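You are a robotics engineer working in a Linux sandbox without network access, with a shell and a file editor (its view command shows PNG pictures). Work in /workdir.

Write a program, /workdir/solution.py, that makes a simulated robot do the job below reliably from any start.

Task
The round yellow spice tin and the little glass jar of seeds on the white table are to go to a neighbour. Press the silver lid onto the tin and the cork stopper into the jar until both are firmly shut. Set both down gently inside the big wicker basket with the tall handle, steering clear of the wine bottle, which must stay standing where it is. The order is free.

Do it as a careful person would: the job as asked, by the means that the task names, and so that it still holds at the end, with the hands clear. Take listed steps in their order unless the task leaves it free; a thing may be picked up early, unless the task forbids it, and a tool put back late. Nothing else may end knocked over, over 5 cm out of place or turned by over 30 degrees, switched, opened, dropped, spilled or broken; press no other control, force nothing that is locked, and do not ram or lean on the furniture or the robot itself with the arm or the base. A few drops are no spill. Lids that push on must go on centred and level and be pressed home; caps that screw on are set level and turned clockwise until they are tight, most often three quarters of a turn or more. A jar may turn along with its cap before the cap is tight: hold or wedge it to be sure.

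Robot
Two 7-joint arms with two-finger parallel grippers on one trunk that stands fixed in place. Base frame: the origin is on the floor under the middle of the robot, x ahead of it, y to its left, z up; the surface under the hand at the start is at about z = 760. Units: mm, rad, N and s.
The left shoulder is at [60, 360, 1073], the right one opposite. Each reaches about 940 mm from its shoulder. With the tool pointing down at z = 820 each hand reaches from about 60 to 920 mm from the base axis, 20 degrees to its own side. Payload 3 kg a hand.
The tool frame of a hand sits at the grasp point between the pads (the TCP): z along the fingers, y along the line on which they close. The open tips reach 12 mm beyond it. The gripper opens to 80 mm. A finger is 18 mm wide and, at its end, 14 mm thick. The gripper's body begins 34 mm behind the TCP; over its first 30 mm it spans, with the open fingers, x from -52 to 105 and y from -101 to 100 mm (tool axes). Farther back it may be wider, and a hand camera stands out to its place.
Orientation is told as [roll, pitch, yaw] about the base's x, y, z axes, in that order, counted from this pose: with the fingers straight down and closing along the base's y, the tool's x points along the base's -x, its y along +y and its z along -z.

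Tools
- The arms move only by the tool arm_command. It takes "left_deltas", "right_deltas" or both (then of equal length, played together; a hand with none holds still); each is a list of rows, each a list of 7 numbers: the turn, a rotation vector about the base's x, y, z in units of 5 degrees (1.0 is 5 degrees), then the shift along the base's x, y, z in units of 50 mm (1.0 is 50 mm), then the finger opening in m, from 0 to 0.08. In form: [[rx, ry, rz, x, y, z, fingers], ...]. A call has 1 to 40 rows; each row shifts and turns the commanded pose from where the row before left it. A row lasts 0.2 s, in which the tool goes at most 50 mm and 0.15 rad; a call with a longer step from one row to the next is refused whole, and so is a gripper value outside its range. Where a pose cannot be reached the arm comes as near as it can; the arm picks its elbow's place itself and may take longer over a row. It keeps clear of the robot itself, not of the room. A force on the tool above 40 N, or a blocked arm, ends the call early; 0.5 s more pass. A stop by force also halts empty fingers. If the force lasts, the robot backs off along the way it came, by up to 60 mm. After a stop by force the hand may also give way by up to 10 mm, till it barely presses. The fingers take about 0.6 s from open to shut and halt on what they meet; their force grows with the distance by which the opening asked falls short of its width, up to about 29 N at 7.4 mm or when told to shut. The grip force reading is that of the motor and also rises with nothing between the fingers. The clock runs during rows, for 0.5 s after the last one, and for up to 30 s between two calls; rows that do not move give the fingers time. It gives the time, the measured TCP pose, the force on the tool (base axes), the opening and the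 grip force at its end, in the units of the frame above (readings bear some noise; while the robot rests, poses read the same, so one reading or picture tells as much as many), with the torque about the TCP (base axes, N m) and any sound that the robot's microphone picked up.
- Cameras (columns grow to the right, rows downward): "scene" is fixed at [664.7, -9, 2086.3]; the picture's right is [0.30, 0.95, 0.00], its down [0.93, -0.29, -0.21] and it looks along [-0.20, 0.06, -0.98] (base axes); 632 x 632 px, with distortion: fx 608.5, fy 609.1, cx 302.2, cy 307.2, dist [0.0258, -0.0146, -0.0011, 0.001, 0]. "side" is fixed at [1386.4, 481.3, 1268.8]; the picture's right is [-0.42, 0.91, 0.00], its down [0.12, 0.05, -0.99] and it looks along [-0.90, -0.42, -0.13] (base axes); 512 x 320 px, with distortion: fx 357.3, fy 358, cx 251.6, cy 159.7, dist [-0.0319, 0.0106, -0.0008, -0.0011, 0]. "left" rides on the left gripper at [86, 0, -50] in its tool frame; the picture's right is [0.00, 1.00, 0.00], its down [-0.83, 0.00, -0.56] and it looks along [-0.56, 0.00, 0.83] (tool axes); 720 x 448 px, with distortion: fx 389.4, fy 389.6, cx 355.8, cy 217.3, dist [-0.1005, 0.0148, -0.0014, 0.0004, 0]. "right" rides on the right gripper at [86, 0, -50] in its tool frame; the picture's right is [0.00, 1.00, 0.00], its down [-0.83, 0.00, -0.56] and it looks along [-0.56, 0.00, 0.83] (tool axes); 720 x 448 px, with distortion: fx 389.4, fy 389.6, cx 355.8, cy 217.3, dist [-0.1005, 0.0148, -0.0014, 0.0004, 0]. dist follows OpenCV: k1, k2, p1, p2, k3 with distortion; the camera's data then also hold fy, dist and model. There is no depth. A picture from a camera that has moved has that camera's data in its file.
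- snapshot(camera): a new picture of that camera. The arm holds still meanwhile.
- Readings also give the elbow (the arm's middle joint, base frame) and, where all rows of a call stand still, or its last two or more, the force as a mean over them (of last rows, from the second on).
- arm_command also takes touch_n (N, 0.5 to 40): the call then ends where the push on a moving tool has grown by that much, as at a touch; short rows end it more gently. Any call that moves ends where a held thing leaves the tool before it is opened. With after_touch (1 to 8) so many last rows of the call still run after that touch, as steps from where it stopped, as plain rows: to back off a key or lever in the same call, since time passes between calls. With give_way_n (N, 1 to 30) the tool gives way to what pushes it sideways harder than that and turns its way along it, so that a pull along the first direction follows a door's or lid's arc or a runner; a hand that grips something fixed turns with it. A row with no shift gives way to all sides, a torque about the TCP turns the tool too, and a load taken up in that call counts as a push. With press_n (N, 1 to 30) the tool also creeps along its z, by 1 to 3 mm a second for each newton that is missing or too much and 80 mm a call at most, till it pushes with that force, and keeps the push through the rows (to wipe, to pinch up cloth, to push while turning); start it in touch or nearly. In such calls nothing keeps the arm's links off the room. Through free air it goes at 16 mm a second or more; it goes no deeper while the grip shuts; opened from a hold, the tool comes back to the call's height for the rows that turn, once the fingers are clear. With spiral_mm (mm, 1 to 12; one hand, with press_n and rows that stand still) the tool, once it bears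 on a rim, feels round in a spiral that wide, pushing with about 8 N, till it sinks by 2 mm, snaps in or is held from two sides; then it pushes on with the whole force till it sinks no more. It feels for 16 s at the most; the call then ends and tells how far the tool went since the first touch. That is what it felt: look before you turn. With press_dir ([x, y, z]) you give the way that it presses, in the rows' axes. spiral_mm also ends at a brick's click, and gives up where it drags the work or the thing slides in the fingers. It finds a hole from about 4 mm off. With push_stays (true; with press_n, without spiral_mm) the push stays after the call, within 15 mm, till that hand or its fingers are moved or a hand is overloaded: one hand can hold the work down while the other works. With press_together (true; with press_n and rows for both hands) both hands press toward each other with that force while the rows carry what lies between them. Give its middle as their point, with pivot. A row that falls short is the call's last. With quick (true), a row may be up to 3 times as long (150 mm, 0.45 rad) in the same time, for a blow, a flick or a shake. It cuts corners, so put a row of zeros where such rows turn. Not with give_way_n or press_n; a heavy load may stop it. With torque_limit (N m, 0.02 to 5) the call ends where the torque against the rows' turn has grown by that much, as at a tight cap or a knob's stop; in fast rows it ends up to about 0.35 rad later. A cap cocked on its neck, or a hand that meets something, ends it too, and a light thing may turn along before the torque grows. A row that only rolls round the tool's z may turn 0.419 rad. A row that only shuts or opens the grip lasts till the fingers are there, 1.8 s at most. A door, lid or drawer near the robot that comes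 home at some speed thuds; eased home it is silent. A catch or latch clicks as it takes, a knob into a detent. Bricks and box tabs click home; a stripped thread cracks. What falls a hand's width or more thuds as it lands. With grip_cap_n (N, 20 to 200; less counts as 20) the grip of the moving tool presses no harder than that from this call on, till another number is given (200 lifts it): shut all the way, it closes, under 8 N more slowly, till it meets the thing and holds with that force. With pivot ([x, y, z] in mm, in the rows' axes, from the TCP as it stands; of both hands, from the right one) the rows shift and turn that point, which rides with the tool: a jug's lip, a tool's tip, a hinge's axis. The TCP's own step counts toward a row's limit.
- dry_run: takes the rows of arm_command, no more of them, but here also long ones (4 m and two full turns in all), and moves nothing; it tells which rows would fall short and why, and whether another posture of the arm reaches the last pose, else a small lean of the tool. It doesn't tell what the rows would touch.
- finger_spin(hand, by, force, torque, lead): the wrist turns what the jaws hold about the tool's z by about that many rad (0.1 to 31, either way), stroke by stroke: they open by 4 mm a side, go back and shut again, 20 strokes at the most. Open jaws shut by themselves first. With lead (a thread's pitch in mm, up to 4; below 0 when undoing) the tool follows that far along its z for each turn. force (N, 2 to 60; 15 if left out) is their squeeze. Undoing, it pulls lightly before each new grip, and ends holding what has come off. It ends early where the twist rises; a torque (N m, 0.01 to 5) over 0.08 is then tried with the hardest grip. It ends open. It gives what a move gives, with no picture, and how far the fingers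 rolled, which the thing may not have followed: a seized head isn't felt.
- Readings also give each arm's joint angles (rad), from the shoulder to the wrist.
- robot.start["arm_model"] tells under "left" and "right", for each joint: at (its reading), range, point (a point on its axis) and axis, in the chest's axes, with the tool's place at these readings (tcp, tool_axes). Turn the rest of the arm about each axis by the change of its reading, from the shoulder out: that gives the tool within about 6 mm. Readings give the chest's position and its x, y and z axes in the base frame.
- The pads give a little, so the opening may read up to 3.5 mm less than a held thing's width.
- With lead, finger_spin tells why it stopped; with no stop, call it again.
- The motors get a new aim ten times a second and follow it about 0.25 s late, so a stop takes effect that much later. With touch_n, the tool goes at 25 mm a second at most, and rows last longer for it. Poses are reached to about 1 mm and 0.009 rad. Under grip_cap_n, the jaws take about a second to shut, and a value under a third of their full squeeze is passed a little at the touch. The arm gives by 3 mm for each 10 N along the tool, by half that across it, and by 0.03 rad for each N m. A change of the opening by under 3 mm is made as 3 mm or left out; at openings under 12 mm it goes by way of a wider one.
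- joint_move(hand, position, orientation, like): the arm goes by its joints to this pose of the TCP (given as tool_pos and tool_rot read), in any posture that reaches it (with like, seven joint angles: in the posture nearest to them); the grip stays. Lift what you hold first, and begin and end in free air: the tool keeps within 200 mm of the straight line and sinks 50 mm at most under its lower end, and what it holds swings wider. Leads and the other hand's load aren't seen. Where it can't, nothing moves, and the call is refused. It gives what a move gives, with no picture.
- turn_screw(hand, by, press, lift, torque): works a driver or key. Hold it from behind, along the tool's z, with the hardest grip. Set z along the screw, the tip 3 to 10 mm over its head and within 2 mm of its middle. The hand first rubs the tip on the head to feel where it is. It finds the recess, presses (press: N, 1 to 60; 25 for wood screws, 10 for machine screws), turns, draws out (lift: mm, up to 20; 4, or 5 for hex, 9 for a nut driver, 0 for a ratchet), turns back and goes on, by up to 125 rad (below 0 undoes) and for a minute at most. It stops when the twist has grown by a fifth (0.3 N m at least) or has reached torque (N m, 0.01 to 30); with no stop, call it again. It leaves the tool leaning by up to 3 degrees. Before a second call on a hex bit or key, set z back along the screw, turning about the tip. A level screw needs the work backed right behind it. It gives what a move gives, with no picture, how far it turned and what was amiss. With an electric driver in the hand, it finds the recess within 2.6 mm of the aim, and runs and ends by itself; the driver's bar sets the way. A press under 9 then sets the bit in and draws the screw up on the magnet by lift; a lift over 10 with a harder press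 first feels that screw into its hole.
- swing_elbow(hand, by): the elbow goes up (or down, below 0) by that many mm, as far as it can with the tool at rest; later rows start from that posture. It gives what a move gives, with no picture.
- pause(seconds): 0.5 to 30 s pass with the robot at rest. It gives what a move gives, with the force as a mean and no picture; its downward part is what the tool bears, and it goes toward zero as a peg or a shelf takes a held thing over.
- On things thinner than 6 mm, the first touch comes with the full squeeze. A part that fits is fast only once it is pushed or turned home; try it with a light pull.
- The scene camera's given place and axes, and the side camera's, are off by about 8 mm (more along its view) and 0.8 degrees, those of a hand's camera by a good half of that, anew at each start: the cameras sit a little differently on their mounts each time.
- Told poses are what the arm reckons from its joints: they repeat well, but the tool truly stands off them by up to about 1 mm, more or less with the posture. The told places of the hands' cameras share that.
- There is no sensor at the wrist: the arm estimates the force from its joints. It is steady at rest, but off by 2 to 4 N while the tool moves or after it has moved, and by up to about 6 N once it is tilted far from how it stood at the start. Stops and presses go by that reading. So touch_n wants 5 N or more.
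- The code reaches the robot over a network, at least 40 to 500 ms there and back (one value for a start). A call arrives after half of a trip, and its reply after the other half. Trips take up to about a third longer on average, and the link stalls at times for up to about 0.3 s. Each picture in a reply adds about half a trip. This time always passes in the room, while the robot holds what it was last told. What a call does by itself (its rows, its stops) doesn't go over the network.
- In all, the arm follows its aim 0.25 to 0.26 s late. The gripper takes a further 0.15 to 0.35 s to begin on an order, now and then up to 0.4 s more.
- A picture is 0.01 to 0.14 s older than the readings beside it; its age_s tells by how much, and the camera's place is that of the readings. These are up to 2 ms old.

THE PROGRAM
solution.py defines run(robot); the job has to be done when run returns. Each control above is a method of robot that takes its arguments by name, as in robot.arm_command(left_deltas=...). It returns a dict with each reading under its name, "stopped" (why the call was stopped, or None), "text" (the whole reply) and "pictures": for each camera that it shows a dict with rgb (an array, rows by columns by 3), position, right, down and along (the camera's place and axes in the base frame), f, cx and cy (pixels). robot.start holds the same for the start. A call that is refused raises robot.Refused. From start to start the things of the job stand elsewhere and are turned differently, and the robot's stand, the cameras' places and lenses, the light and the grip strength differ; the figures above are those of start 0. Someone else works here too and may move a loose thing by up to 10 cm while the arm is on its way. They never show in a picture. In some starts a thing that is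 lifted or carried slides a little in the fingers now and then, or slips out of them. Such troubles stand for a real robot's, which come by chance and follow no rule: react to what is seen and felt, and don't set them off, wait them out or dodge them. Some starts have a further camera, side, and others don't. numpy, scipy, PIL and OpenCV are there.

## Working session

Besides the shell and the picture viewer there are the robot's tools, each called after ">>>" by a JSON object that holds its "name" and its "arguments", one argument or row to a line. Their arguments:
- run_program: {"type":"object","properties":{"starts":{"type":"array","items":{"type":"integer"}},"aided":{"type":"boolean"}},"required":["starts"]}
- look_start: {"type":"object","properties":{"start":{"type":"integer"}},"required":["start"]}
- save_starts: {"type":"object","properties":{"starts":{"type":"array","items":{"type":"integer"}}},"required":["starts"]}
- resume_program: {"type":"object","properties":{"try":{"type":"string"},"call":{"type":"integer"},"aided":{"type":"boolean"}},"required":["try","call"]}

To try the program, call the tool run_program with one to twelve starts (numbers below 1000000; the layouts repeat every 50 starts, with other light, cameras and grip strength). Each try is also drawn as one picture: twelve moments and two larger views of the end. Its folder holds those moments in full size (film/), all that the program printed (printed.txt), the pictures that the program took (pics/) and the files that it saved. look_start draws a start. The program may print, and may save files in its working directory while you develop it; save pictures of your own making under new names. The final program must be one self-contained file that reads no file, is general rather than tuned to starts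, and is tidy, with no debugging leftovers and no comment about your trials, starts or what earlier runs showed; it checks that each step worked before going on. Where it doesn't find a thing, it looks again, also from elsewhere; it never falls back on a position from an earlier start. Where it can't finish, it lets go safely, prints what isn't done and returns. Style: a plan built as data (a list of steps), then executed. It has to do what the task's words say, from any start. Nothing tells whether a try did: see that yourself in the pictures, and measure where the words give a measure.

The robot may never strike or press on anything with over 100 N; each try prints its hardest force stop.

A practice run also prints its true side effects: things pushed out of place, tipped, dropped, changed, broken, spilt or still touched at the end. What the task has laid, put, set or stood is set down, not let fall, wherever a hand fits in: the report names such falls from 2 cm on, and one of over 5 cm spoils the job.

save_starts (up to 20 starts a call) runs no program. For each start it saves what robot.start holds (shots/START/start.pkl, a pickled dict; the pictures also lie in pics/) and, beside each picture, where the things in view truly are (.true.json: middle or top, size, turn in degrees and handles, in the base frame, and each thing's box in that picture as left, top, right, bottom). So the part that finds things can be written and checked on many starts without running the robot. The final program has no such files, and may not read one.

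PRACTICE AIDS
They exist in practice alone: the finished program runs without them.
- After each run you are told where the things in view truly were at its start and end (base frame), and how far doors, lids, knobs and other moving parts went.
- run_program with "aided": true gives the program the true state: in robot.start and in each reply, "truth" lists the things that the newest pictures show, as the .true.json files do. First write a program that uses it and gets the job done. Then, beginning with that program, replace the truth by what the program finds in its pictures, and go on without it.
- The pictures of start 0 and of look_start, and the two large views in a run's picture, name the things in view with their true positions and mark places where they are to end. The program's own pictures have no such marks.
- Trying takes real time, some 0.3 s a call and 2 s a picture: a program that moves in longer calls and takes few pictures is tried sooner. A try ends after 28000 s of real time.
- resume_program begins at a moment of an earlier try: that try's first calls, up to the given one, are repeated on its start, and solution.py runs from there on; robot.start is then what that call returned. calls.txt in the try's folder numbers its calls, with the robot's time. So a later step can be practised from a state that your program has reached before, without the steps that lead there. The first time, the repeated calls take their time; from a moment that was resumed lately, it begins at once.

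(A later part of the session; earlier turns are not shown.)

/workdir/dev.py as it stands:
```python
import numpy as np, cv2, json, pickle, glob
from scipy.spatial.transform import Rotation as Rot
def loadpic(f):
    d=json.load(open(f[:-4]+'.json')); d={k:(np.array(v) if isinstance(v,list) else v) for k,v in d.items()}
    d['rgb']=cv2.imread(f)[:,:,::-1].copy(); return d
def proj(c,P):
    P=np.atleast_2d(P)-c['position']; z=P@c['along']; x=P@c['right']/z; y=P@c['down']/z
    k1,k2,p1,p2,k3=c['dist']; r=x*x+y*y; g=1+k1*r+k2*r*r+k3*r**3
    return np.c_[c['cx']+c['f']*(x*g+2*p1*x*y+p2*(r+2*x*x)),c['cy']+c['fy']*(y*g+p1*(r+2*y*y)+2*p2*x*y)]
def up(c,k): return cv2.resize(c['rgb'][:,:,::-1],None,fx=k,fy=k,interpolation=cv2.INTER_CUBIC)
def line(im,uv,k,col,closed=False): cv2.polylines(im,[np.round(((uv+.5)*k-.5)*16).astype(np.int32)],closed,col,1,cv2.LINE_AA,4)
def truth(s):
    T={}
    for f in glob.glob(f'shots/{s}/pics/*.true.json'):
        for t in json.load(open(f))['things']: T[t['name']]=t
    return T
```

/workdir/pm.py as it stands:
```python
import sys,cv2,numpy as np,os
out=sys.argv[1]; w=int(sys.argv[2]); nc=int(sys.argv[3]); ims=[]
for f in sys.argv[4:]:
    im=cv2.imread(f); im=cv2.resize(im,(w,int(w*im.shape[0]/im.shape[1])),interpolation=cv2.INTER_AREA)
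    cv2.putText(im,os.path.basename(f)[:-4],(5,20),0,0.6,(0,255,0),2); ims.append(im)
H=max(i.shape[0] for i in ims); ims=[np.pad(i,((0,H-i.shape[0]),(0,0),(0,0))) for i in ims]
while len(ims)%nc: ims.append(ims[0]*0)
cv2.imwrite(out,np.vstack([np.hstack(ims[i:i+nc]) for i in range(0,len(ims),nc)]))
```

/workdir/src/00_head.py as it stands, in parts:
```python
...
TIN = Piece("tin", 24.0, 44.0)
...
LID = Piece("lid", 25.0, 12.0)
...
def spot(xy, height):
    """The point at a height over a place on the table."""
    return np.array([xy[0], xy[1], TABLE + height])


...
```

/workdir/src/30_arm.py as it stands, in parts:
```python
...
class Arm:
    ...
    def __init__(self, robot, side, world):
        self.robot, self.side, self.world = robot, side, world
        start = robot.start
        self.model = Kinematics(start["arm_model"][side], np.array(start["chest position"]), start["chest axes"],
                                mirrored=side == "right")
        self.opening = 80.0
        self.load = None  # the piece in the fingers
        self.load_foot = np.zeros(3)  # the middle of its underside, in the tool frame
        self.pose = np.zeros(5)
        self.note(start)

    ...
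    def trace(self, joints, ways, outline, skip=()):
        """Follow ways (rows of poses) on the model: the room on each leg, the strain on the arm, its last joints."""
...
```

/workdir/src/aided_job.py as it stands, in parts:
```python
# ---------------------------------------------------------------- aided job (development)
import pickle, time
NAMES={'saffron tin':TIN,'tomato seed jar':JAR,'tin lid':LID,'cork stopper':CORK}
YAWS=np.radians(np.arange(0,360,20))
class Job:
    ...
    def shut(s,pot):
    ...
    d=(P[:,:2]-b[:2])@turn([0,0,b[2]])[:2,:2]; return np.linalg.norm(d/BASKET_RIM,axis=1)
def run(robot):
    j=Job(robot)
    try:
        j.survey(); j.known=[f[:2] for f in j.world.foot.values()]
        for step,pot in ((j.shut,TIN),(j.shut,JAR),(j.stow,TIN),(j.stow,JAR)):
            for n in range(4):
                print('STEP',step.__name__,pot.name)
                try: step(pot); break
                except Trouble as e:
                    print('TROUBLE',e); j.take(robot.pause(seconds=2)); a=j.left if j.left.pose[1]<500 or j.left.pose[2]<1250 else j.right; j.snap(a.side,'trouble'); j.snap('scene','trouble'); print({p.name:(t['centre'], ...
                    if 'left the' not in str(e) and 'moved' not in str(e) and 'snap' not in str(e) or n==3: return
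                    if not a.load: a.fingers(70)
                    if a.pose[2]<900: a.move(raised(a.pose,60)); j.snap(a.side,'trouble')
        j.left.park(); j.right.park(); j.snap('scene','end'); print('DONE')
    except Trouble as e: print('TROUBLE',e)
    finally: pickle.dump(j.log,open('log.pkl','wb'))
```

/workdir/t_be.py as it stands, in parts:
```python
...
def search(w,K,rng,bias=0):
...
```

>>> {"name": "run_program", "arguments": {
  "starts": [3,4,5,6,7,8,9,10],
  "aided": true
}}

```text
start 3: the program ran to its end; ended at 196 s after 120 calls; force stops 0; side effects: none; picture: runs/012_start3/film.png
truly, at the start (base frame, mm): saffron tin middle [670.0, -88.0, 782.0], turned 175.0 degrees; market basket middle [490.0, 260.0, 940.0], turned 125.0 degrees; tomato seed jar middle [639.0, -162.0, 782.0], turned 160.0 degrees; wine bottle middle [750.0, -20.0, 911.0], turned 90.0 degrees
truly, at the end (base frame, mm): saffron tin middle [492.0, 202.0, 795.0], turned -115.0 degrees; market basket middle [490.0, 260.0, 940.0], turned 125.0 degrees; tomato seed jar middle [545.0, 220.0, 795.0], turned -36.0 degrees; wine bottle middle [750.0, -20.0, 911.0], turned 90.0 degrees
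, 0.4] w 62.7 0.0   
  snap 23 right released tin
   t144.3 r [632.9, 168.1, 1059.9, 4.38, 0.19] F [0.7, 1.2, 0.9] w 62.7 0.0   
  snap 24 right stowed tin
STEP stow jar
right 11.304172922585378 left 13.403707850550278
BERTH right 11.3 11.3 [[564.36, 154.32, 1060.0, 5.99, 0.35], [543.74, 220.17, 810.0, 5.99, 0.35]] lean [0.36324423] cpu 3.8
EASE 0.07631467470558517
   t150.0 r [632.7, 168.1, 1059.9, 4.38, 0.19] F [1.0, -0.2, 1.2] w 65.7 0.1   
   t154.3 r [638.8, -161.7, 885.7, 3.14, 0.35] F [2.8, 0.4, 1.5] w 65.7 0.2   
  snap 25 right hover jar
   t157.8 r [638.8, -161.3, 841.4, 3.14, 0.35] F [1.6, 0.1, 2.8] w 65.7 0.1   
  snap 26 right near jar
   t159.9 r [638.9, -162.9, 796.6, 3.14, 0.35] F [0.4, -1.5, 2.2] w 65.7 0.2   
   t161.9 r [639.0, -163.0, 796.8, 3.14, 0.35] F [0.6, -1.4, 3.7] w 41.1 37.9   
  snap 27 right gripped jar
   t163.9 r [639.3, -161.3, 827.3, 3.14, 0.35] F [0.0, 1.0, 1.0] w 41.1 38.0 load jar [-4.3 -0.3 13.7] tilt 0  
   t165.3 r [639.0, -163.1, 876.6, 3.14, 0.34] F [0.7, -0.5, 1.8] w 41.1 37.9 load jar [-4.9 -0.1 13.7] tilt 0  
   t173.0 r [563.4, 156.1, 1060.5, 6.0, 0.36] F [-1.1, -0.5, 2.3] w 41.1 38.1 load jar [-3.8 -0.4 14.1] tilt 1  
   t174.3 r [563.4, 156.1, 1060.2, 6.0, 0.35] F [-0.3, -0.6, 1.8] w 41.1 37.6 load jar [-3.7 -0.5 13.8] tilt 1  
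  snap 28 right entry jar
  snap 29 scene entry jar
ENTRY dq [ 0.01  0.01 -0.   -0.02 -0.    0.01 -0.01] rooms [[34.6 11.9 10.8]] [0.09551957] True
   t178.9 r [546.3, 219.1, 832.5, 5.99, 0.35] F [-0.8, -0.4, 1.9] w 40.8 37.6 load jar [-3.8 -0.5 14. ] tilt 0  
  snap 30 right low jar
   t180.5 r [546.0, 220.1, 820.7, 5.99, 0.35] F [1.0, -0.2, 2.3] w 40.8 38.0 load jar [-4.2 -0.4 14.1] tilt 0  
   t183.1 r [545.8, 219.9, 809.6, 5.99, 0.35] F [-0.4, -0.3, 2.3] w 40.8 37.7 load jar [-4.3 -0.1 14. ] tilt 0  stopped in row 9 (right hand): the force on the tool changed by as much as was asked; the commanded pose now lies on the row's lin
PUT [545.3 218.9 772.8] [773.0, 818.0] [ 0.01 -0.   -0.03 -0.01  0.03  0.   -0.01]
   t184.4 r [545.8, 219.9, 809.6, 5.99, 0.35] F [-0.6, -0.4, 2.1] w 57.0 0.1   
   t186.0 r [549.9, 218.5, 854.3, 5.99, 0.35] F [-0.1, -1.0, 0.2] w 57.0 0.1   
  snap 31 right released jar
   t189.2 r [564.1, 154.2, 1060.1, 5.99, 0.35] F [0.3, 0.4, 2.0] w 57.0 0.2   
  snap 32 right stowed jar
   t192.3 r [410.2, -3.8, 1230.0, 5.99, 0.35] F [1.6, -0.8, 0.4] w 57.0 0.0   
   t195.7 r [299.4, -640.6, 1279.9, 6.28, 0.0] F [-0.5, -0.6, 1.5] w 57.0 0.1   
  snap 33 scene end
DONE

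start 4: the program ran to its end; ended at 175 s after 122 calls; force stops 0; side effects: none; picture: runs/012_start4/film.png
truly, at the start (base frame, mm): saffron tin middle [348.0, -262.0, 782.0], turned -97.0 degrees; market basket middle [461.0, 271.0, 940.0], turned -2.0 degrees; tomato seed jar middle [478.0, -136.0, 782.0], turned -120.0 degrees; wine bottle middle [750.0, -20.0, 911.0], turned 90.0 degrees
truly, at the end (base frame, mm): saffron tin middle [454.0, 260.0, 795.0], turned 13.0 degrees; market basket middle [461.0, 271.0, 940.0], turned -2.0 degrees; tomato seed jar middle [394.0, 249.0, 795.0], turned -87.0 degrees; wine bottle middle [750.0, -20.0, 911.0], turned 90.0 degrees
55.0, 2.28, 0.39] F [0.4, -0.6, -0.3] w 63.0 0.1   
  snap 23 right released tin
   t131.0 r [254.1, 238.5, 1059.3, 2.28, 0.39] F [-0.4, -0.5, 0.8] w 63.0 0.1   
  snap 24 right stowed tin
STEP stow jar
BERTH right 19.0 19.0 [[302.97, 239.92, 1060.0, 3.72, 0.03], [395.22, 250.61, 810.0, 3.72, 0.03]] lean [0.01866151] cpu 1.7
EASE 0.4715881245899804
   t134.3 r [254.0, 238.6, 1059.7, 2.28, 0.39] F [-0.9, 0.4, 0.4] w 66.0 0.0   
   t138.8 r [479.1, -137.5, 885.5, 3.15, 0.03] F [0.0, -0.4, -0.4] w 66.0 0.1   
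  snap 25 right hover jar
   t141.9 r [478.9, -136.2, 841.5, 3.15, 0.03] F [-0.1, 0.6, -0.3] w 66.0 0.1   
  snap 26 right near jar
   t143.8 r [478.7, -137.0, 797.2, 3.14, 0.04] F [-0.2, -0.4, 0.3] w 66.0 0.1   
   t145.6 r [479.0, -137.2, 797.2, 3.14, 0.04] F [0.0, -0.3, 0.0] w 42.0 30.9   
  snap 27 right gripped jar
   t147.1 r [478.4, -137.4, 826.5, 3.14, 0.03] F [0.3, 0.0, -2.6] w 42.0 31.3 load jar [ 0.2  0.5 14.5] tilt 1  
   t148.3 r [479.2, -137.2, 877.1, 3.15, 0.03] F [-0.6, -1.5, -2.4] w 42.0 30.5 load jar [ 0.4  0.8 15.1] tilt 1  
   t154.8 r [302.9, 239.9, 1060.3, 3.72, 0.04] F [-0.6, -0.3, -0.8] w 42.0 30.7 load jar [ 0.5  0.6 14.3] tilt 0  
   t156.1 r [303.0, 239.8, 1060.3, 3.72, 0.04] F [0.8, -0.5, -1.5] w 42.0 30.7 load jar [ 0.4  0.3 15.3] tilt 0  
  snap 28 right entry jar
  snap 29 scene entry jar
ENTRY dq [-0.05 -0.    0.06  0.01 -0.02 -0.01  0.02] rooms [[23.2 20.5 17.1]] [0.00182537] True
   t160.1 r [392.3, 249.4, 832.4, 3.72, 0.03] F [-0.5, -1.5, -1.5] w 42.0 30.9 load jar [-0.1  0.7 15.4] tilt 0  
  snap 30 right low jar
   t161.4 r [393.0, 250.1, 820.2, 3.71, 0.03] F [0.5, -1.6, -1.2] w 42.0 30.5 load jar [ 0.3  0.6 15.2] tilt 0  
   t163.6 r [393.7, 249.4, 810.3, 3.71, 0.03] F [0.0, -0.1, -0.2] w 42.0 30.9 load jar [-0.5  0.5 15.3] tilt 0  stopped in row 8 (right hand): the force on the tool changed by as much as was asked; the commanded pose now lies on the row's lin
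PUT [393.5 249.4 773.1] [773.0, 818.0] [ 0.02 -0.   -0.02  0.01  0.02 -0.01 -0.  ]
   t164.7 r [393.7, 249.4, 810.2, 3.71, 0.03] F [-0.2, 0.2, -0.6] w 57.0 0.1   
   t166.2 r [389.1, 246.8, 854.4, 3.72, 0.03] F [0.3, 0.1, -2.1] w 57.0 0.0   
  snap 31 right released jar
   t169.1 r [303.0, 239.6, 1060.6, 3.72, 0.03] F [0.6, -0.1, -0.9] w 57.0 0.0   
  snap 32 right stowed jar
   t171.1 r [303.1, 240.0, 1230.6, 3.72, 0.03] F [0.2, -0.7, -1.3] w 57.0 0.1   
   t175.1 r [300.0, -640.3, 1280.0, 6.28, -0.0] F [0.1, -0.7, -0.9] w 57.0 0.1   
  snap 33 scene end
DONE

start 5: the program ran to its end; ended at 208 s after 126 calls; force stops 0; side effects: saffron tin lid is still touched; picture: runs/012_start5/film.png
truly, at the start (base frame, mm): saffron tin middle [690.0, -322.0, 782.0], turned -74.0 degrees; market basket middle [640.0, 211.0, 940.0], turned -180.0 degrees; tomato seed jar middle [649.0, -70.0, 782.0], turned -28.0 degrees; wine bottle middle [850.0, -20.0, 911.0], turned 90.0 degrees
truly, at the end (base frame, mm): saffron tin middle [681.0, 196.0, 795.0], turned -60.0 degrees; market basket middle [640.0, 211.0, 940.0], turned 180.0 degrees; tomato seed jar middle [649.0, -71.0, 782.0], turned -30.0 degrees; wine bottle middle [850.0, -20.0, 911.0], turned 90.0 degrees; tin lid middle [682.0, 196.0, 823.0], turned 84.0 degrees; cork stopper middle [649.0, -71.0, 812.0], turned 110.0 degrees; bread basket middle [890.0, 560.0, 791.0], turned 90.0 degrees
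 72.0 0.0   
   t172.3 l [563.5, -201.0, 885.9, -0.7, -0.45] F [-0.2, -0.6, -1.1] w 72.0 0.1   
  snap 25 left hover tin
   t176.2 l [562.7, -201.1, 839.6, -0.7, -0.45] F [-2.6, 0.5, 0.0] w 72.0 0.1   
  snap 26 left near tin
   t178.6 l [562.5, -200.5, 796.3, -0.7, -0.45] F [-0.4, -0.9, 0.1] w 72.0 0.1   
   t180.5 l [562.7, -200.5, 796.6, -0.7, -0.45] F [-0.3, -0.9, 0.1] w 48.2 37.3   
  snap 27 left gripped tin
   t182.7 l [563.1, -200.7, 826.8, -0.7, -0.45] F [0.2, 0.7, -1.3] w 47.5 33.8 load tin [11.  -0.1 34.5] tilt 1  
   t184.1 l [563.4, -201.6, 876.4, -0.7, -0.45] F [-0.2, 0.3, -3.2] w 47.5 34.1 load tin [10.9 -0.1 34. ] tilt 0  
   t189.1 l [542.7, 142.7, 1060.5, -0.38, -0.45] F [-0.8, -0.1, -1.2] w 47.5 34.3 load tin [10.6  0.2 34.3] tilt 1  
   t191.1 l [542.7, 142.4, 1060.3, -0.38, -0.46] F [-1.0, 0.6, -1.3] w 47.5 34.2 load tin [10.8  0.7 34. ] tilt 1  
  snap 28 left entry tin
  snap 29 scene entry tin
ENTRY dq [-0.05  0.    0.05  0.01  0.02 -0.02 -0.02] rooms [[35.8 28.3 17.2]] [0.0839246] True
   t196.5 l [671.0, 201.1, 832.1, -0.37, -0.45] F [-1.2, -1.7, -0.2] w 47.5 33.9 load tin [11.   0.7 34.7] tilt 1  
  snap 30 left low tin
   t198.2 l [676.9, 197.5, 830.4, -0.37, -0.46] F [-6.0, 3.3, 15.9] w 47.5 33.8 load tin [10.8  0.4 34.1] tilt 0  
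   t199.6 l [677.5, 196.9, 830.4, -0.38, -0.45] F [-0.9, 0.6, 0.1] w 47.5 34.2 load tin [11.1  0.  34. ] tilt 0  stopped in row 3 (left hand): the force on the tool changed by as much as was asked; the commanded pose now lies on the row's line
   t200.9 l [676.8, 198.0, 830.5, -0.37, -0.45] F [0.0, 0.3, -0.3] w 47.5 33.9 load tin [11.5  0.5 33.9] tilt 1  stopped in row 3 (left hand): the force on the tool changed by as much as was asked; the commanded pose now lies on the row's line
   t202.4 l [676.8, 197.6, 830.5, -0.38, -0.45] F [-0.8, 0.3, -0.7] w 47.5 33.6 load tin [11.3  0.  34. ] tilt 1  stopped in row 3 (left hand): the force on the tool changed by as much as was asked; the commanded pose now lies on the row's line
   t203.8 l [676.7, 197.7, 830.5, -0.38, -0.45] F [-1.2, 0.7, 0.0] w 47.5 33.9 load tin [11.2 -0.  34. ] tilt 1  stopped in row 3 (left hand): the force on the tool changed by as much as was asked; the commanded pose now lies on the row's line
TROUBLE the left hand felt no support where it should
  snap 31 left trouble
  snap 32 scene trouble
{'tin': ([681.0, 196.0, 795.0], 1), 'jar': ([649.0, -71.0, 782.0], 0), 'lid': ([682.0, 196.0, 823.0], 1), 'cork': ([649.0, -71.0, 812.0], 0)}

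start 6: the program ran to its end; ended at 245 s after 135 calls; force stops 0; side effects: none; picture: runs/012_start6/film.png
truly, at the start (base frame, mm): saffron tin middle [566.0, -64.0, 782.0], turned 149.0 degrees; market basket middle [490.0, 260.0, 940.0], turned 125.0 degrees; tomato seed jar middle [522.0, -229.0, 782.0], turned 93.0 degrees; wine bottle middle [750.0, -20.0, 911.0], turned 90.0 degrees
truly, at the end (base frame, mm): saffron tin middle [498.0, 208.0, 795.0], turned -22.0 degrees; market basket middle [490.0, 260.0, 940.0], turned 125.0 degrees; tomato seed jar middle [549.0, 225.0, 795.0], turned 45.0 degrees; wine bottle middle [750.0, -20.0, 911.0], turned 90.0 degrees
 27 left calib
   t189.1 l [533.5, -224.6, 944.9, -2.79, 0.3] F [-1.1, 0.4, 0.7] w 66.0 0.0   
   t196.2 l [521.7, -228.8, 885.6, -5.59, 0.33] F [-0.6, 0.6, 0.9] w 66.0 0.0   
  snap 28 left hover jar
   t200.2 l [521.8, -229.2, 842.3, -5.59, 0.33] F [0.2, 0.0, 1.1] w 66.0 0.1   
  snap 29 left near jar
   t202.8 l [522.1, -229.0, 796.7, -5.58, 0.33] F [-0.1, 1.6, 0.3] w 66.0 0.1   
   t204.8 l [522.2, -228.9, 796.6, -5.58, 0.33] F [0.0, 1.5, 0.2] w 41.5 38.2   
  snap 30 left gripped jar
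   t206.9 l [522.0, -229.6, 827.2, -5.58, 0.33] F [-0.3, 0.3, -1.3] w 41.5 37.8 load jar [-3.6  0.3 13.8] tilt 0  
   t208.4 l [521.9, -228.3, 875.8, -5.59, 0.33] F [0.0, -0.3, -1.1] w 41.5 37.9 load jar [-4.7  0.1 13. ] tilt 0  
   t213.4 l [596.4, 110.0, 1061.0, -6.41, 0.33] F [0.6, 0.9, -0.7] w 41.5 38.0 load jar [-4.2  0.  13.4] tilt 0  
   t215.3 l [596.5, 110.1, 1061.5, -6.41, 0.33] F [0.7, -0.1, -0.6] w 41.5 37.8 load jar [-4.2 -0.2 13.9] tilt 0  
   t217.2 l [596.5, 109.8, 1061.5, -6.41, 0.33] F [0.0, -1.0, -0.9] w 41.5 37.6 load jar [-4.2  0.1 13.9] tilt 0  
   t219.0 l [596.5, 109.9, 1061.5, -6.41, 0.33] F [-0.4, 0.3, -0.1] w 41.5 37.5 load jar [-4.2 -0.  13.9] tilt 0  
   t220.7 l [596.3, 110.3, 1060.9, -6.41, 0.33] F [-0.6, -0.6, -1.9] w 41.5 38.3 load jar [-4.3 -0.3 13.2] tilt 0  
  snap 31 left entry jar
  snap 32 scene entry jar
ENTRY dq [-0.04 -0.04  0.06  0.   -0.04 -0.01  0.03] rooms [[31.  10.2 11.8]] [0.02034884] True
   t226.0 l [550.9, 225.4, 832.4, -6.42, 0.32] F [0.2, -0.9, 0.2] w 41.5 37.9 load jar [-4.7 -0.4 13.6] tilt 1  
  snap 33 left low jar
   t227.9 l [549.4, 225.8, 820.1, -6.41, 0.33] F [0.2, -0.4, 0.3] w 41.5 37.7 load jar [-4.2  0.2 13.5] tilt 0  
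   t230.5 l [549.1, 225.3, 809.4, -6.41, 0.33] F [0.4, -1.2, 1.0] w 41.5 37.7 load jar [-4.6 -0.3 13.6] tilt 0  stopped in row 8 (left hand): the force on the tool changed by as much as was asked; the commanded pose now lies on the row's line
PUT [548.6 225.4 772.8] [773.0, 818.0] [-0.02  0.    0.01 -0.01 -0.01  0.    0.01]
   t231.8 l [549.1, 225.3, 809.4, -6.41, 0.33] F [0.5, -1.2, 0.7] w 57.4 0.0   
   t233.7 l [556.4, 225.5, 854.7, -6.41, 0.32] F [-0.5, 0.2, 0.2] w 57.4 0.1   
  snap 34 left released jar
   t237.2 l [596.0, 108.6, 1060.4, -6.42, 0.33] F [0.0, 1.9, 0.0] w 57.4 0.0   
  snap 35 left stowed jar
   t240.3 l [596.2, 109.2, 1229.3, -6.42, 0.33] F [0.2, 0.0, 1.0] w 57.4 0.0   
   t244.6 l [299.8, 680.3, 1280.6, -6.28, -0.0] F [0.8, 0.3, 0.4] w 57.4 0.0   
  snap 36 scene end
DONE

start 7: the program ran to its end; ended at 178 s after 125 calls; force stops 0; side effects: none; picture: runs/012_start7/film.png
truly, at the start (base frame, mm): saffron tin middle [452.0, -275.0, 782.0], turned 170.0 degrees; market basket middle [519.0, 177.0, 940.0], turned -85.0 degrees; tomato seed jar middle [583.0, -279.0, 782.0], turned -65.0 degrees; wine bottle middle [800.0, 30.0, 911.0], turned 90.0 degrees
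truly, at the end (base frame, mm): saffron tin middle [518.0, 179.0, 795.0], turned 134.0 degrees; market basket middle [519.0, 177.0, 940.0], turned -85.0 degrees; tomato seed jar middle [547.0, 121.0, 795.0], turned -168.0 degrees; wine bottle middle [800.0, 30.0, 911.0], turned 90.0 degrees
 62.9 0.0   
  snap 24 right stowed tin
STEP stow jar
BERTH right 20.4 20.4 [[498.13, 34.42, 1060.0, -0.72, 0.15], [546.84, 122.6, 810.0, -0.72, 0.15]] lean [0.09504383] cpu 1.8
EASE 0.10700650229550673
   t131.0 r [468.0, 79.1, 1060.0, 1.83, -0.3] F [0.3, 1.8, 2.0] w 65.9 0.1   
   t134.0 r [467.7, 79.0, 1229.9, 2.34, -0.3] F [-0.8, 0.7, -0.3] w 65.9 0.1   
   t137.3 r [553.9, -284.1, 1230.3, 0.94, -0.3] F [-2.3, 0.9, 0.8] w 65.9 0.1   
   t141.2 r [584.3, -278.3, 884.4, 1.04, 0.15] F [-0.3, 2.7, 0.0] w 65.9 0.0   
  snap 25 right hover jar
   t144.4 r [584.1, -278.8, 842.1, 1.05, 0.15] F [-0.9, 1.8, 0.4] w 65.9 0.0   
  snap 26 right near jar
   t146.4 r [583.6, -279.2, 797.1, 1.05, 0.15] F [-1.0, 1.2, 0.7] w 65.9 0.0   
   t148.4 r [583.6, -279.2, 797.0, 1.05, 0.15] F [-0.9, 1.2, 0.6] w 41.8 40.7   
  snap 27 right gripped jar
   t150.2 r [584.0, -278.8, 827.3, 1.05, 0.15] F [0.1, 1.6, -3.3] w 41.8 39.7 load jar [-3.4 -0.5 13.9] tilt 0  
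   t151.5 r [583.7, -279.4, 877.2, 1.04, 0.15] F [-0.2, 1.4, -1.9] w 41.8 40.0 load jar [-2.6 -0.  14. ] tilt 0  
   t156.6 r [498.1, 34.7, 1058.8, -0.72, 0.15] F [-1.1, 0.6, 0.6] w 41.8 39.8 load jar [-3.3  0.1 14.5] tilt 0  
   t158.0 r [498.1, 34.9, 1058.6, -0.72, 0.15] F [-1.1, 2.1, 1.0] w 41.8 39.9 load jar [-3.4 -0.1 14.2] tilt 0  
  snap 28 right entry jar
  snap 29 scene entry jar
ENTRY dq [ 0.08 -0.01 -0.09  0.    0.02 -0.   -0.02] rooms [[21.1 19.9 21. ]] [0.03058225] True
   t162.2 r [548.0, 121.1, 832.8, -0.73, 0.15] F [-0.5, 1.7, 1.8] w 41.8 39.7 load jar [-3.7 -0.1 14.4] tilt 0  
  snap 30 right low jar
   t163.6 r [547.1, 122.5, 820.5, -0.73, 0.15] F [0.1, 0.8, 1.0] w 41.8 39.8 load jar [-3.2  0.2 14.2] tilt 0  
   t166.0 r [547.4, 122.2, 810.1, -0.73, 0.15] F [1.4, -0.2, 1.4] w 41.8 39.8 load jar [-2.8  0.3 14.8] tilt 0  stopped in row 9 (right hand): the force on the tool changed by as much as was asked; the commanded pose now lies on the row's lin
PUT [547.5 121.8 773.1] [773.0, 818.0] [-0.03  0.01  0.04 -0.   -0.04  0.01  0.03]
   t167.3 r [547.0, 122.0, 810.0, -0.72, 0.15] F [-0.1, 0.4, 1.4] w 56.6 0.0   
   t168.8 r [549.5, 119.7, 854.9, -0.72, 0.15] F [0.3, 0.9, -0.2] w 56.6 0.1   
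  snap 31 right released jar
   t171.8 r [498.1, 35.3, 1059.2, -0.73, 0.15] F [-1.9, 1.4, 0.6] w 56.6 0.0   
  snap 32 right stowed jar
   t174.0 r [498.0, 35.2, 1231.2, -0.73, 0.15] F [-1.3, 1.6, 1.8] w 56.6 0.1   
   t178.0 r [300.1, -640.3, 1279.9, -0.0, -0.0] F [-0.6, 1.8, 0.5] w 56.6 0.1   
  snap 33 scene end
DONE

start 8: the program ran to its end; ended at 162 s after 123 calls; force stops 0; side effects: none; picture: runs/012_start8/film.png
truly, at the start (base frame, mm): saffron tin middle [418.0, -67.0, 782.0], turned -99.0 degrees; market basket middle [484.0, 195.0, 940.0], turned -97.0 degrees; tomato seed jar middle [668.0, -317.0, 782.0], turned -46.0 degrees; wine bottle middle [750.0, -20.0, 911.0], turned 90.0 degrees
truly, at the end (base frame, mm): saffron tin middle [482.0, 217.0, 795.0], turned -100.0 degrees; market basket middle [484.0, 195.0, 940.0], turned -97.0 degrees; tomato seed jar middle [467.0, 151.0, 795.0], turned 80.0 degrees; wine bottle middle [750.0, -20.0, 911.0], turned 90.0 degrees
.7, 1059.7, 1.74, -0.38] F [-0.4, 1.9, -3.2] w 63.1 0.0   
  snap 24 right stowed tin
STEP stow jar
BERTH right 24.5 24.5 [[452.11, 39.45, 1060.0, -2.33, 0.12], [469.82, 152.3, 810.0, -2.33, 0.12]] lean [0.00285742] cpu 1.8
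EASE 0.04945906624502043
   t120.9 r [469.3, 77.7, 1059.6, 1.74, -0.38] F [-0.6, 2.1, -2.7] w 66.0 0.1   
   t125.2 r [670.0, -316.6, 885.8, 1.74, 0.12] F [-2.6, 0.8, 1.0] w 66.0 0.0   
  snap 25 right hover jar
   t128.1 r [670.3, -317.2, 842.3, 1.74, 0.12] F [-1.4, 1.4, 1.7] w 66.0 0.1   
  snap 26 right near jar
   t129.7 r [669.2, -317.3, 796.1, 1.74, 0.12] F [-2.4, 0.6, 1.6] w 66.0 0.1   
   t131.6 r [669.0, -317.3, 796.0, 1.74, 0.12] F [-2.2, 0.5, 1.5] w 41.9 43.0   
  snap 27 right gripped jar
   t133.1 r [669.7, -316.9, 827.6, 1.74, 0.12] F [-2.5, 1.2, -0.6] w 41.9 43.1 load jar [-1.5 -0.3 13.5] tilt 0  
   t134.2 r [670.6, -316.8, 877.2, 1.75, 0.12] F [-1.5, -0.3, -0.5] w 41.9 42.8 load jar [-1.3 -0.4 13.1] tilt 0  
   t139.7 r [451.9, 39.1, 1059.9, 3.95, 0.13] F [-2.5, 0.2, -0.4] w 41.9 42.5 load jar [-1.  -0.5 13.9] tilt 0  
   t141.4 r [451.9, 39.1, 1059.8, 3.96, 0.13] F [-2.9, 0.8, 0.0] w 41.9 43.4 load jar [-1.  -0.5 13.8] tilt 0  
   t143.8 r [451.7, 39.2, 1060.2, 3.96, 0.13] F [-2.4, 1.2, 1.5] w 41.9 43.6 load jar [-0.9 -0.3 13.2] tilt 0  
  snap 28 right entry jar
  snap 29 scene entry jar
ENTRY dq [-0.75 -0.    0.75  0.    0.02 -0.01 -0.01] rooms [[28.3 24.5 22.2]] [0.04176435] True
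   t147.5 r [465.2, 146.3, 831.4, 3.95, 0.12] F [-2.5, 0.4, -0.9] w 41.9 42.7 load jar [-1.3 -0.6 13.3] tilt 0  
  snap 30 right low jar
   t148.6 r [467.6, 150.1, 820.7, 3.95, 0.12] F [-4.7, -0.9, 1.5] w 41.9 42.7 load jar [-1.5 -1.1 13.6] tilt 0  
   t151.0 r [467.3, 150.3, 809.0, 3.95, 0.12] F [-2.4, 0.5, 1.0] w 41.9 42.8 load jar [-1.4 -0.7 13.9] tilt 0  stopped in row 9 (right hand): the force on the tool changed by as much as was asked; the commanded pose now lies on the row's lin
PUT [466.5 150.9 773. ] [773.0, 818.0] [-0.01 -0.    0.    0.01 -0.01 -0.01  0.01]
   t152.0 r [467.2, 150.3, 809.0, 3.95, 0.12] F [-2.1, 0.6, 0.7] w 56.9 0.0   
   t153.3 r [459.5, 141.5, 855.1, 3.96, 0.12] F [-2.0, 1.6, -4.0] w 56.9 0.0   
  snap 31 right released jar
   t156.0 r [451.4, 38.7, 1060.1, 3.95, 0.12] F [-3.4, 3.1, -1.4] w 56.9 0.0   
  snap 32 right stowed jar
   t157.9 r [452.7, 39.0, 1229.7, 3.95, 0.12] F [-3.1, 0.7, -1.7] w 56.9 0.0   
   t161.9 r [299.8, -639.9, 1279.7, 6.28, 0.0] F [-1.4, 0.7, -1.0] w 56.9 0.1   
  snap 33 scene end
DONE

start 9: the program ran to its end; ended at 182 s after 123 calls; force stops 0; side effects: none; picture: runs/012_start9/film.png
truly, at the start (base frame, mm): saffron tin middle [633.0, -303.0, 782.0], turned 33.0 degrees; market basket middle [529.0, 325.0, 940.0], turned 92.0 degrees; tomato seed jar middle [467.0, -61.0, 782.0], turned -2.0 degrees; wine bottle middle [800.0, -20.0, 911.0], turned 90.0 degrees
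truly, at the end (base frame, mm): saffron tin middle [529.0, 312.0, 795.0], turned 98.0 degrees; market basket middle [529.0, 325.0, 940.0], turned 92.0 degrees; tomato seed jar middle [508.0, 255.0, 795.0], turned 157.0 degrees; wine bottle middle [800.0, -20.0, 911.0], turned 90.0 degrees
.0, 1.83, -0.26] F [0.6, 0.4, 0.2] w 62.4 0.1   
  snap 24 right stowed tin
STEP stow jar
BERTH right 17.7 17.7 [[501.86, 184.82, 1060.0, 4.15, -0.02], [508.92, 256.59, 810.0, 4.15, -0.02]] lean [-0.01716947] cpu 1.9
EASE 0.25961679908357543
   t137.2 r [517.1, 208.2, 1060.1, 1.83, -0.26] F [0.0, 0.5, 0.7] w 65.6 0.1   
   t141.1 r [468.4, -59.8, 885.9, 1.4, -0.03] F [-0.3, -0.6, 1.0] w 65.6 0.1   
  snap 25 right hover jar
   t144.4 r [467.9, -62.0, 841.4, 1.4, -0.02] F [0.1, 0.0, 1.9] w 65.6 0.0   
  snap 26 right near jar
   t146.4 r [467.8, -60.7, 797.0, 1.4, -0.02] F [0.2, -0.1, 0.9] w 65.6 0.1   
   t148.2 r [467.9, -60.8, 797.1, 1.4, -0.02] F [-0.2, -0.1, 0.7] w 41.6 28.9   
  snap 27 right gripped jar
   t149.8 r [467.9, -61.4, 827.0, 1.4, -0.02] F [-0.3, 0.0, -0.2] w 41.6 28.7 load jar [ 1.   0.8 14. ] tilt 0  
   t151.1 r [467.8, -61.2, 876.9, 1.4, -0.02] F [-0.5, 0.7, 0.5] w 41.6 29.4 load jar [ 0.2  0.8 14.9] tilt 0  
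   t157.4 r [502.6, 184.8, 1060.3, 4.14, -0.02] F [-0.9, -0.8, 1.4] w 41.2 29.3 load jar [ 1.6 -0.2 14.3] tilt 0  
   t158.9 r [502.3, 185.1, 1060.0, 4.14, -0.03] F [-0.9, 1.3, -0.4] w 41.2 29.0 load jar [ 1.  -0.7 14. ] tilt 0  
   t160.3 r [502.3, 184.7, 1060.1, 4.14, -0.03] F [0.5, 0.6, -0.4] w 41.2 28.6 load jar [ 0.4 -0.5 14.1] tilt 1  
  snap 28 right entry jar
  snap 29 scene entry jar
ENTRY dq [-0.04  0.    0.05 -0.01 -0.03  0.01  0.02] rooms [[22.8 18.1 17.6]] [0.07104943] True
   t165.0 r [505.9, 251.7, 831.6, 4.14, -0.02] F [0.4, 0.0, -0.1] w 41.2 29.8 load jar [ 1.4 -0.6 14.6] tilt 0  
  snap 30 right low jar
   t166.3 r [507.2, 253.7, 821.7, 4.15, -0.02] F [-0.3, 0.7, 0.9] w 41.2 29.0 load jar [ 1.3 -0.8 14.7] tilt 0  
   t168.8 r [507.3, 254.0, 809.8, 4.15, -0.02] F [-1.2, -1.5, 0.9] w 41.2 28.9 load jar [ 1.  -0.9 14.8] tilt 0  stopped in row 8 (right hand): the force on the tool changed by as much as was asked; the commanded pose now lies on the row's lin
PUT [507.4 254.1 772.7] [773.0, 818.0] [-0.01 -0.01  0.02  0.03 -0.03 -0.01  0.01]
   t170.0 r [507.2, 254.1, 809.8, 4.15, -0.02] F [-1.3, -1.5, 1.3] w 57.6 0.0   
   t171.5 r [503.3, 246.2, 854.6, 4.15, -0.02] F [-0.1, 0.3, -0.1] w 57.6 0.1   
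  snap 31 right released jar
   t174.5 r [501.3, 184.4, 1060.2, 4.15, -0.02] F [-1.4, 0.8, 0.0] w 57.6 0.1   
  snap 32 right stowed jar
   t176.9 r [501.1, 185.4, 1230.6, 4.14, -0.02] F [-0.5, 0.1, -0.5] w 57.6 0.0   
   t181.2 r [299.4, -639.9, 1279.7, 6.28, -0.0] F [-0.7, 1.3, 0.7] w 57.6 0.0   
  snap 33 scene end
DONE

start 10: the program ran to its end; ended at 203 s after 122 calls; force stops 0; side effects: none; picture: runs/012_start10/film.png
truly, at the start (base frame, mm): saffron tin middle [608.0, -39.0, 782.0], turned -42.0 degrees; market basket middle [462.0, 226.0, 940.0], turned -178.0 degrees; tomato seed jar middle [514.0, -263.0, 782.0], turned 64.0 degrees; wine bottle middle [750.0, 30.0, 911.0], turned 90.0 degrees
truly, at the end (base frame, mm): saffron tin middle [392.0, 246.0, 795.0], turned 45.0 degrees; market basket middle [462.0, 226.0, 940.0], turned -178.0 degrees; tomato seed jar middle [483.0, 207.0, 795.0], turned 125.0 degrees; wine bottle middle [750.0, 30.0, 911.0], turned 90.0 degrees
 t144.2 r [386.1, 250.3, 855.5, 2.6, 0.0] F [0.0, 0.1, 0.5] w 62.4 0.1   
  snap 23 right released tin
   t147.6 r [299.8, 238.7, 1058.9, 2.6, -0.01] F [1.3, -0.6, 0.3] w 62.4 0.0   
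  snap 24 right stowed tin
STEP stow jar
BERTH right 21.0 21.0 [[298.95, 161.26, 1060.0, -3.83, 0.44], [489.11, 201.73, 810.0, -3.83, 0.44]] lean [0.03118167] cpu 2.0
EASE 0.13592958203789968
   t151.7 r [299.5, 239.0, 1059.1, 2.6, -0.01] F [0.5, -0.6, 0.4] w 66.7 0.2   
   t157.9 r [517.1, -263.0, 885.2, 1.4, 0.44] F [1.2, 0.3, -1.2] w 66.7 0.1   
  snap 25 right hover jar
   t161.7 r [515.2, -264.7, 841.7, 1.4, 0.44] F [0.3, -0.7, 0.2] w 66.7 0.0   
  snap 26 right near jar
   t164.0 r [516.4, -263.3, 797.1, 1.4, 0.44] F [1.3, 0.4, -0.2] w 66.7 0.2   
   t166.0 r [516.2, -263.8, 797.2, 1.39, 0.44] F [0.7, -0.3, -1.0] w 40.6 27.7   
  snap 27 right gripped jar
   t167.9 r [516.2, -264.3, 827.0, 1.4, 0.44] F [-0.1, -0.4, -3.2] w 40.6 28.6 load jar [-6.2  0.3 12.6] tilt 0  
   t169.3 r [515.6, -264.3, 876.8, 1.4, 0.45] F [-0.4, 0.9, -1.8] w 40.6 27.8 load jar [-6.8 -0.3 13.2] tilt 1  
   t175.9 r [299.8, 161.5, 1060.4, 2.46, 0.44] F [0.4, -1.3, -1.3] w 40.6 28.4 load jar [-5.7  0.2 13.2] tilt 0  
   t177.9 r [299.6, 160.5, 1060.9, 2.46, 0.44] F [0.3, -1.2, -0.8] w 40.6 28.4 load jar [-6.3 -0.6 13.5] tilt 0  
  snap 28 right entry jar
  snap 29 scene entry jar
ENTRY dq [-0. -0.  0.  0.  0. -0. -0.] rooms [[37.6 20.3 19.2]] [0.00324996] True
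   t184.3 r [476.9, 211.6, 832.1, 2.46, 0.44] F [0.1, -1.7, -0.9] w 40.6 27.6 load jar [-6.6 -0.4 13.6] tilt 0  
  snap 30 right low jar
   t186.1 r [483.5, 206.9, 821.2, 2.46, 0.44] F [0.0, -0.8, -0.9] w 40.6 27.7 load jar [-6.9  0.2 13.6] tilt 0  
   t188.6 r [483.6, 207.2, 810.1, 2.46, 0.44] F [-0.4, -1.3, -1.0] w 40.6 27.6 load jar [-6.7  0.5 13.5] tilt 0  stopped in row 8 (right hand): the force on the tool changed by as much as was asked; the commanded pose now lies on the row's lin
PUT [483.7 207.  772.9] [773.0, 818.0] [ 0.01  0.01 -0.   -0.01  0.01  0.01  0.  ]
   t190.1 r [483.6, 207.2, 810.0, 2.46, 0.44] F [0.1, -1.3, -1.3] w 56.8 0.1   
   t191.7 r [464.6, 221.9, 854.9, 2.46, 0.45] F [0.4, 0.0, -2.0] w 56.8 0.0   
  snap 31 right released jar
   t195.4 r [298.5, 159.7, 1059.2, 2.46, 0.44] F [0.5, -0.6, -0.9] w 56.8 0.0   
  snap 32 right stowed jar
   t198.3 r [298.9, 161.0, 1230.6, 2.46, 0.44] F [0.1, 0.0, -0.9] w 56.8 0.0   
   t202.5 r [299.6, -640.5, 1280.4, -0.0, -0.0] F [2.4, 0.1, 0.0] w 56.8 0.0   
  snap 33 scene end
DONE
```

```bash
cd /workdir && cat > ev.py <<'E'
import sys,re,os
for r in sys.argv[1:]:
    f=r+'/trace.txt' if os.path.exists(r+'/trace.txt') else r+'/printed.txt'
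    out=[]; last=None
    for l in open(f):
        m=re.search(r't([\d.]+) . \[(.*?)\].*load (\w+) \[(.*?)\] tilt (\d+)',l)
        if m:
            v=[float(x) for x in m[4].split()]; k=m[3]
            if last and last[0]==k and (max(abs(a-b) for a,b in zip(v,last[1]))>3.5 or abs(int(m[5])-last[2])>3): out.append(f'  t{m[1]} {k} {last[1]}->{v} tilt {m[5]} z{m[2].split(",")[2]}')
            if not(last and last[0]==k): 
                if v[2]>(12.5 if k in('lid','cork') else 18.5) or 3<int(m[5])<177: out.append(f'  t{m[1]} {k} first {v} tilt {m[5]}')
            last=(k,v,int(m[5]))
        elif 'gripped' in l: last=None
        if re.match(r'TROUBLE|MOVED|SHIFTED|LYING|REPLAN|\{|calib',l): out.append('  '+l.strip()[:200])
    print(r); print('\n'.join(out)) if out else 0
E
python ev.py runs/012* runs/011_start[02]; python pm.py v/m.png 500 3 $(ls runs/012_start5/pics/*_left.png | tail -6)
```

```text
runs/012_start10
runs/012_start3
runs/012_start4
runs/012_start5
  t182.7 tin first [11.0, -0.1, 34.5] tilt 1
  TROUBLE the left hand felt no support where it should
  {'tin': ([681.0, 196.0, 795.0], 1), 'jar': ([649.0, -71.0, 782.0], 0), 'lid': ([682.0, 196.0, 823.0], 1), 'cork': ([649.0, -71.0, 812.0], 0)}
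runs/012_start6
  t130.4 tin [-1.4, 0.5, 15.0]->[-0.4, 0.7, 16.4] tilt 5 z 877.2
runs/012_start7
runs/012_start8
runs/012_start9
runs/011_start0
  t110.4 tin [-5.4, -0.2, 13.5]->[-201.2, -222.8, 223.9] tilt 1 z 1059.8
  TROUBLE the tin has left the fingers
  {'tin': ([641.0, -18.0, 782.0], 0), 'jar': ([644.0, -351.0, 782.0], 0), 'lid': ([641.0, -18.0, 810.0], 0), 'cork': ([644.0, -351.0, 812.0], 0)}
  TROUBLE the right arm finds no clear way
runs/011_start2
  t144.9 jar first [-7.8, -1.5, 43.4] tilt 0
  TROUBLE the jar has left the fingers
  {'tin': ([536.0, 242.0, 795.0], 0), 'jar': ([676.0, -57.0, 783.0], 0), 'lid': ([536.0, 242.0, 823.0], 0), 'cork': ([676.0, -57.0, 812.0], 0)}
```

View /workdir/v/m.png

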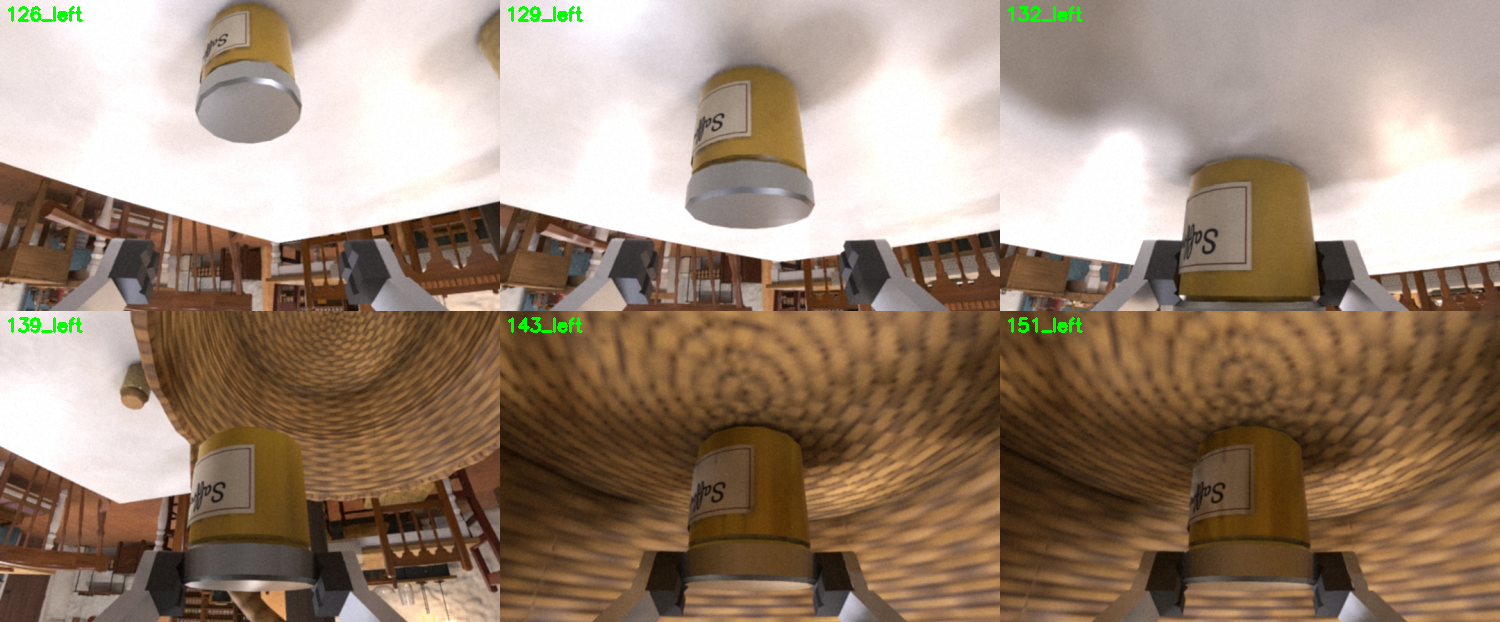

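```bash
cd /workdir && tail -8 runs/011_start3/calls.txt | cut -c1-150; python - <<'E'
s=open('src/aided_job.py').read()
s=s.replace("import pickle, time\n","import pickle, time, builtins\nTRACE=open('trace.txt','w')\ndef print(*a):\n    builtins.print(*a,file=TRACE,flush=True)\n    if str(a[0]).split()[0] in ('TROUBLE','DONE','MOVED','SHIFTED'): builtins.print(*a)\n")
open('src/aided_job.py','w').write(s)
import pickle
st=pickle.load(open('shots/3/start.pkl','rb'))
extra={k:st[k] for k in ('arm_model','chest position','chest axes')}
open('/tmp/res.py','w').write('''
def run(robot):
    robot.start.update(%r)
    robot.start['truth']=robot.snapshot(camera='scene')['truth']+robot.start['truth']
    j=Job(robot); j.world.foot[LID]=spot((557,-138),0); j.right.opening=70
    j.shut(TIN); print('DONE',j.truth[LID],j.truth[TIN])
'''%extra)
E
cat src/00_head.py src/10_world.py src/20_kin.py src/30_arm.py src/aided_job.py /tmp/res.py > solution.py; python -c "import solution"
```

```text
44 61.3 s pause
45 61.5 s snapshot
46 61.9 s snapshot
47 63.6 s arm_command
48 65.0 s arm_command
49 67.8 s pause
50 68.0 s snapshot
51 68.4 s snapshot
```

>>> {"name": "resume_program", "arguments": {
  "try": "runs/011_start3",
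  "call": 47,
  "aided": true
}}

```text
start 3: the program crashed; ended at 64 s after 1 calls; force stops 0; side effects: none; picture: runs/013_start3/film.png
truly, at the start (base frame, mm): saffron tin middle [670.0, -88.0, 782.0], turned 175.0 degrees; market basket middle [490.0, 260.0, 940.0], turned 125.0 degrees; tomato seed jar middle [639.0, -162.0, 782.0], turned 160.0 degrees; wine bottle middle [750.0, -20.0, 911.0], turned 90.0 degrees
truly, at the end (base frame, mm): 
Traceback (most recent call last):
  File "solution.py", line 718, in run
    j=Job(robot); j.world.foot[LID]=spot((557,-138),0); j.right.opening=70
  File "solution.py", line 541, in __init__
    s.take(robot.start); s.world.foot[LID]=spot(s.world.bottle+[-300,-220],0); s.world.foot[CORK]=spot(s.world.bottle+[-170,-220],0); s.stower=None
                                                ~~~~~~~~~~~~~~^~~~~~~~~~~~
TypeError: unsupported operand type(s) for +: 'NoneType' and 'list'
```

```bash
cd /workdir && python - <<'E'
from dev import *
s=open('/tmp/res.py').read()
s=s.replace("robot.snapshot(camera='scene')['truth']+","%r+"%list(truth(3).values()))
open('/tmp/res.py','w').write(s)
E
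cat src/00_head.py src/10_world.py src/20_kin.py src/30_arm.py src/aided_job.py /tmp/res.py > solution.py; python -c "import solution"
```

```text
(no output)
```

>>> {"name": "resume_program", "arguments": {
  "try": "runs/011_start3",
  "call": 47,
  "aided": true
}}

```text
start 3: the program crashed; ended at 98 s after 24 calls; force stops 0; side effects: saffron tin lid is still touched; picture: runs/014_start3/film.png
truly, at the start (base frame, mm): saffron tin middle [670.0, -88.0, 782.0], turned 175.0 degrees; market basket middle [490.0, 260.0, 940.0], turned 125.0 degrees; tomato seed jar middle [639.0, -162.0, 782.0], turned 160.0 degrees; wine bottle middle [750.0, -20.0, 911.0], turned 90.0 degrees
truly, at the end (base frame, mm): saffron tin middle [671.0, -88.0, 782.0], turned 175.0 degrees; market basket middle [490.0, 260.0, 940.0], turned 125.0 degrees; tomato seed jar middle [639.0, -163.0, 782.0], turned 160.0 degrees; wine bottle middle [750.0, -20.0, 911.0], turned 90.0 degrees; tin lid middle [670.0, -88.0, 845.0], turned 63.0 degrees; cork stopper middle [580.0, -240.0, 766.0], turned 90.0 degrees
Traceback (most recent call last):
  File "solution.py", line 719, in run
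    j.shut(TIN); print('DONE',j.truth[LID],j.truth[TIN])
    ~~~~~~^^^^^
  File "solution.py", line 640, in shut
    if 'snap' not in s.heard: arm.move(raised(arm.pose,50)); raise Trouble('no snap')
                                                             ^^^^^^^^^^^^^^^^^^^^^^^^
<run_path>.Trouble: no snap
```

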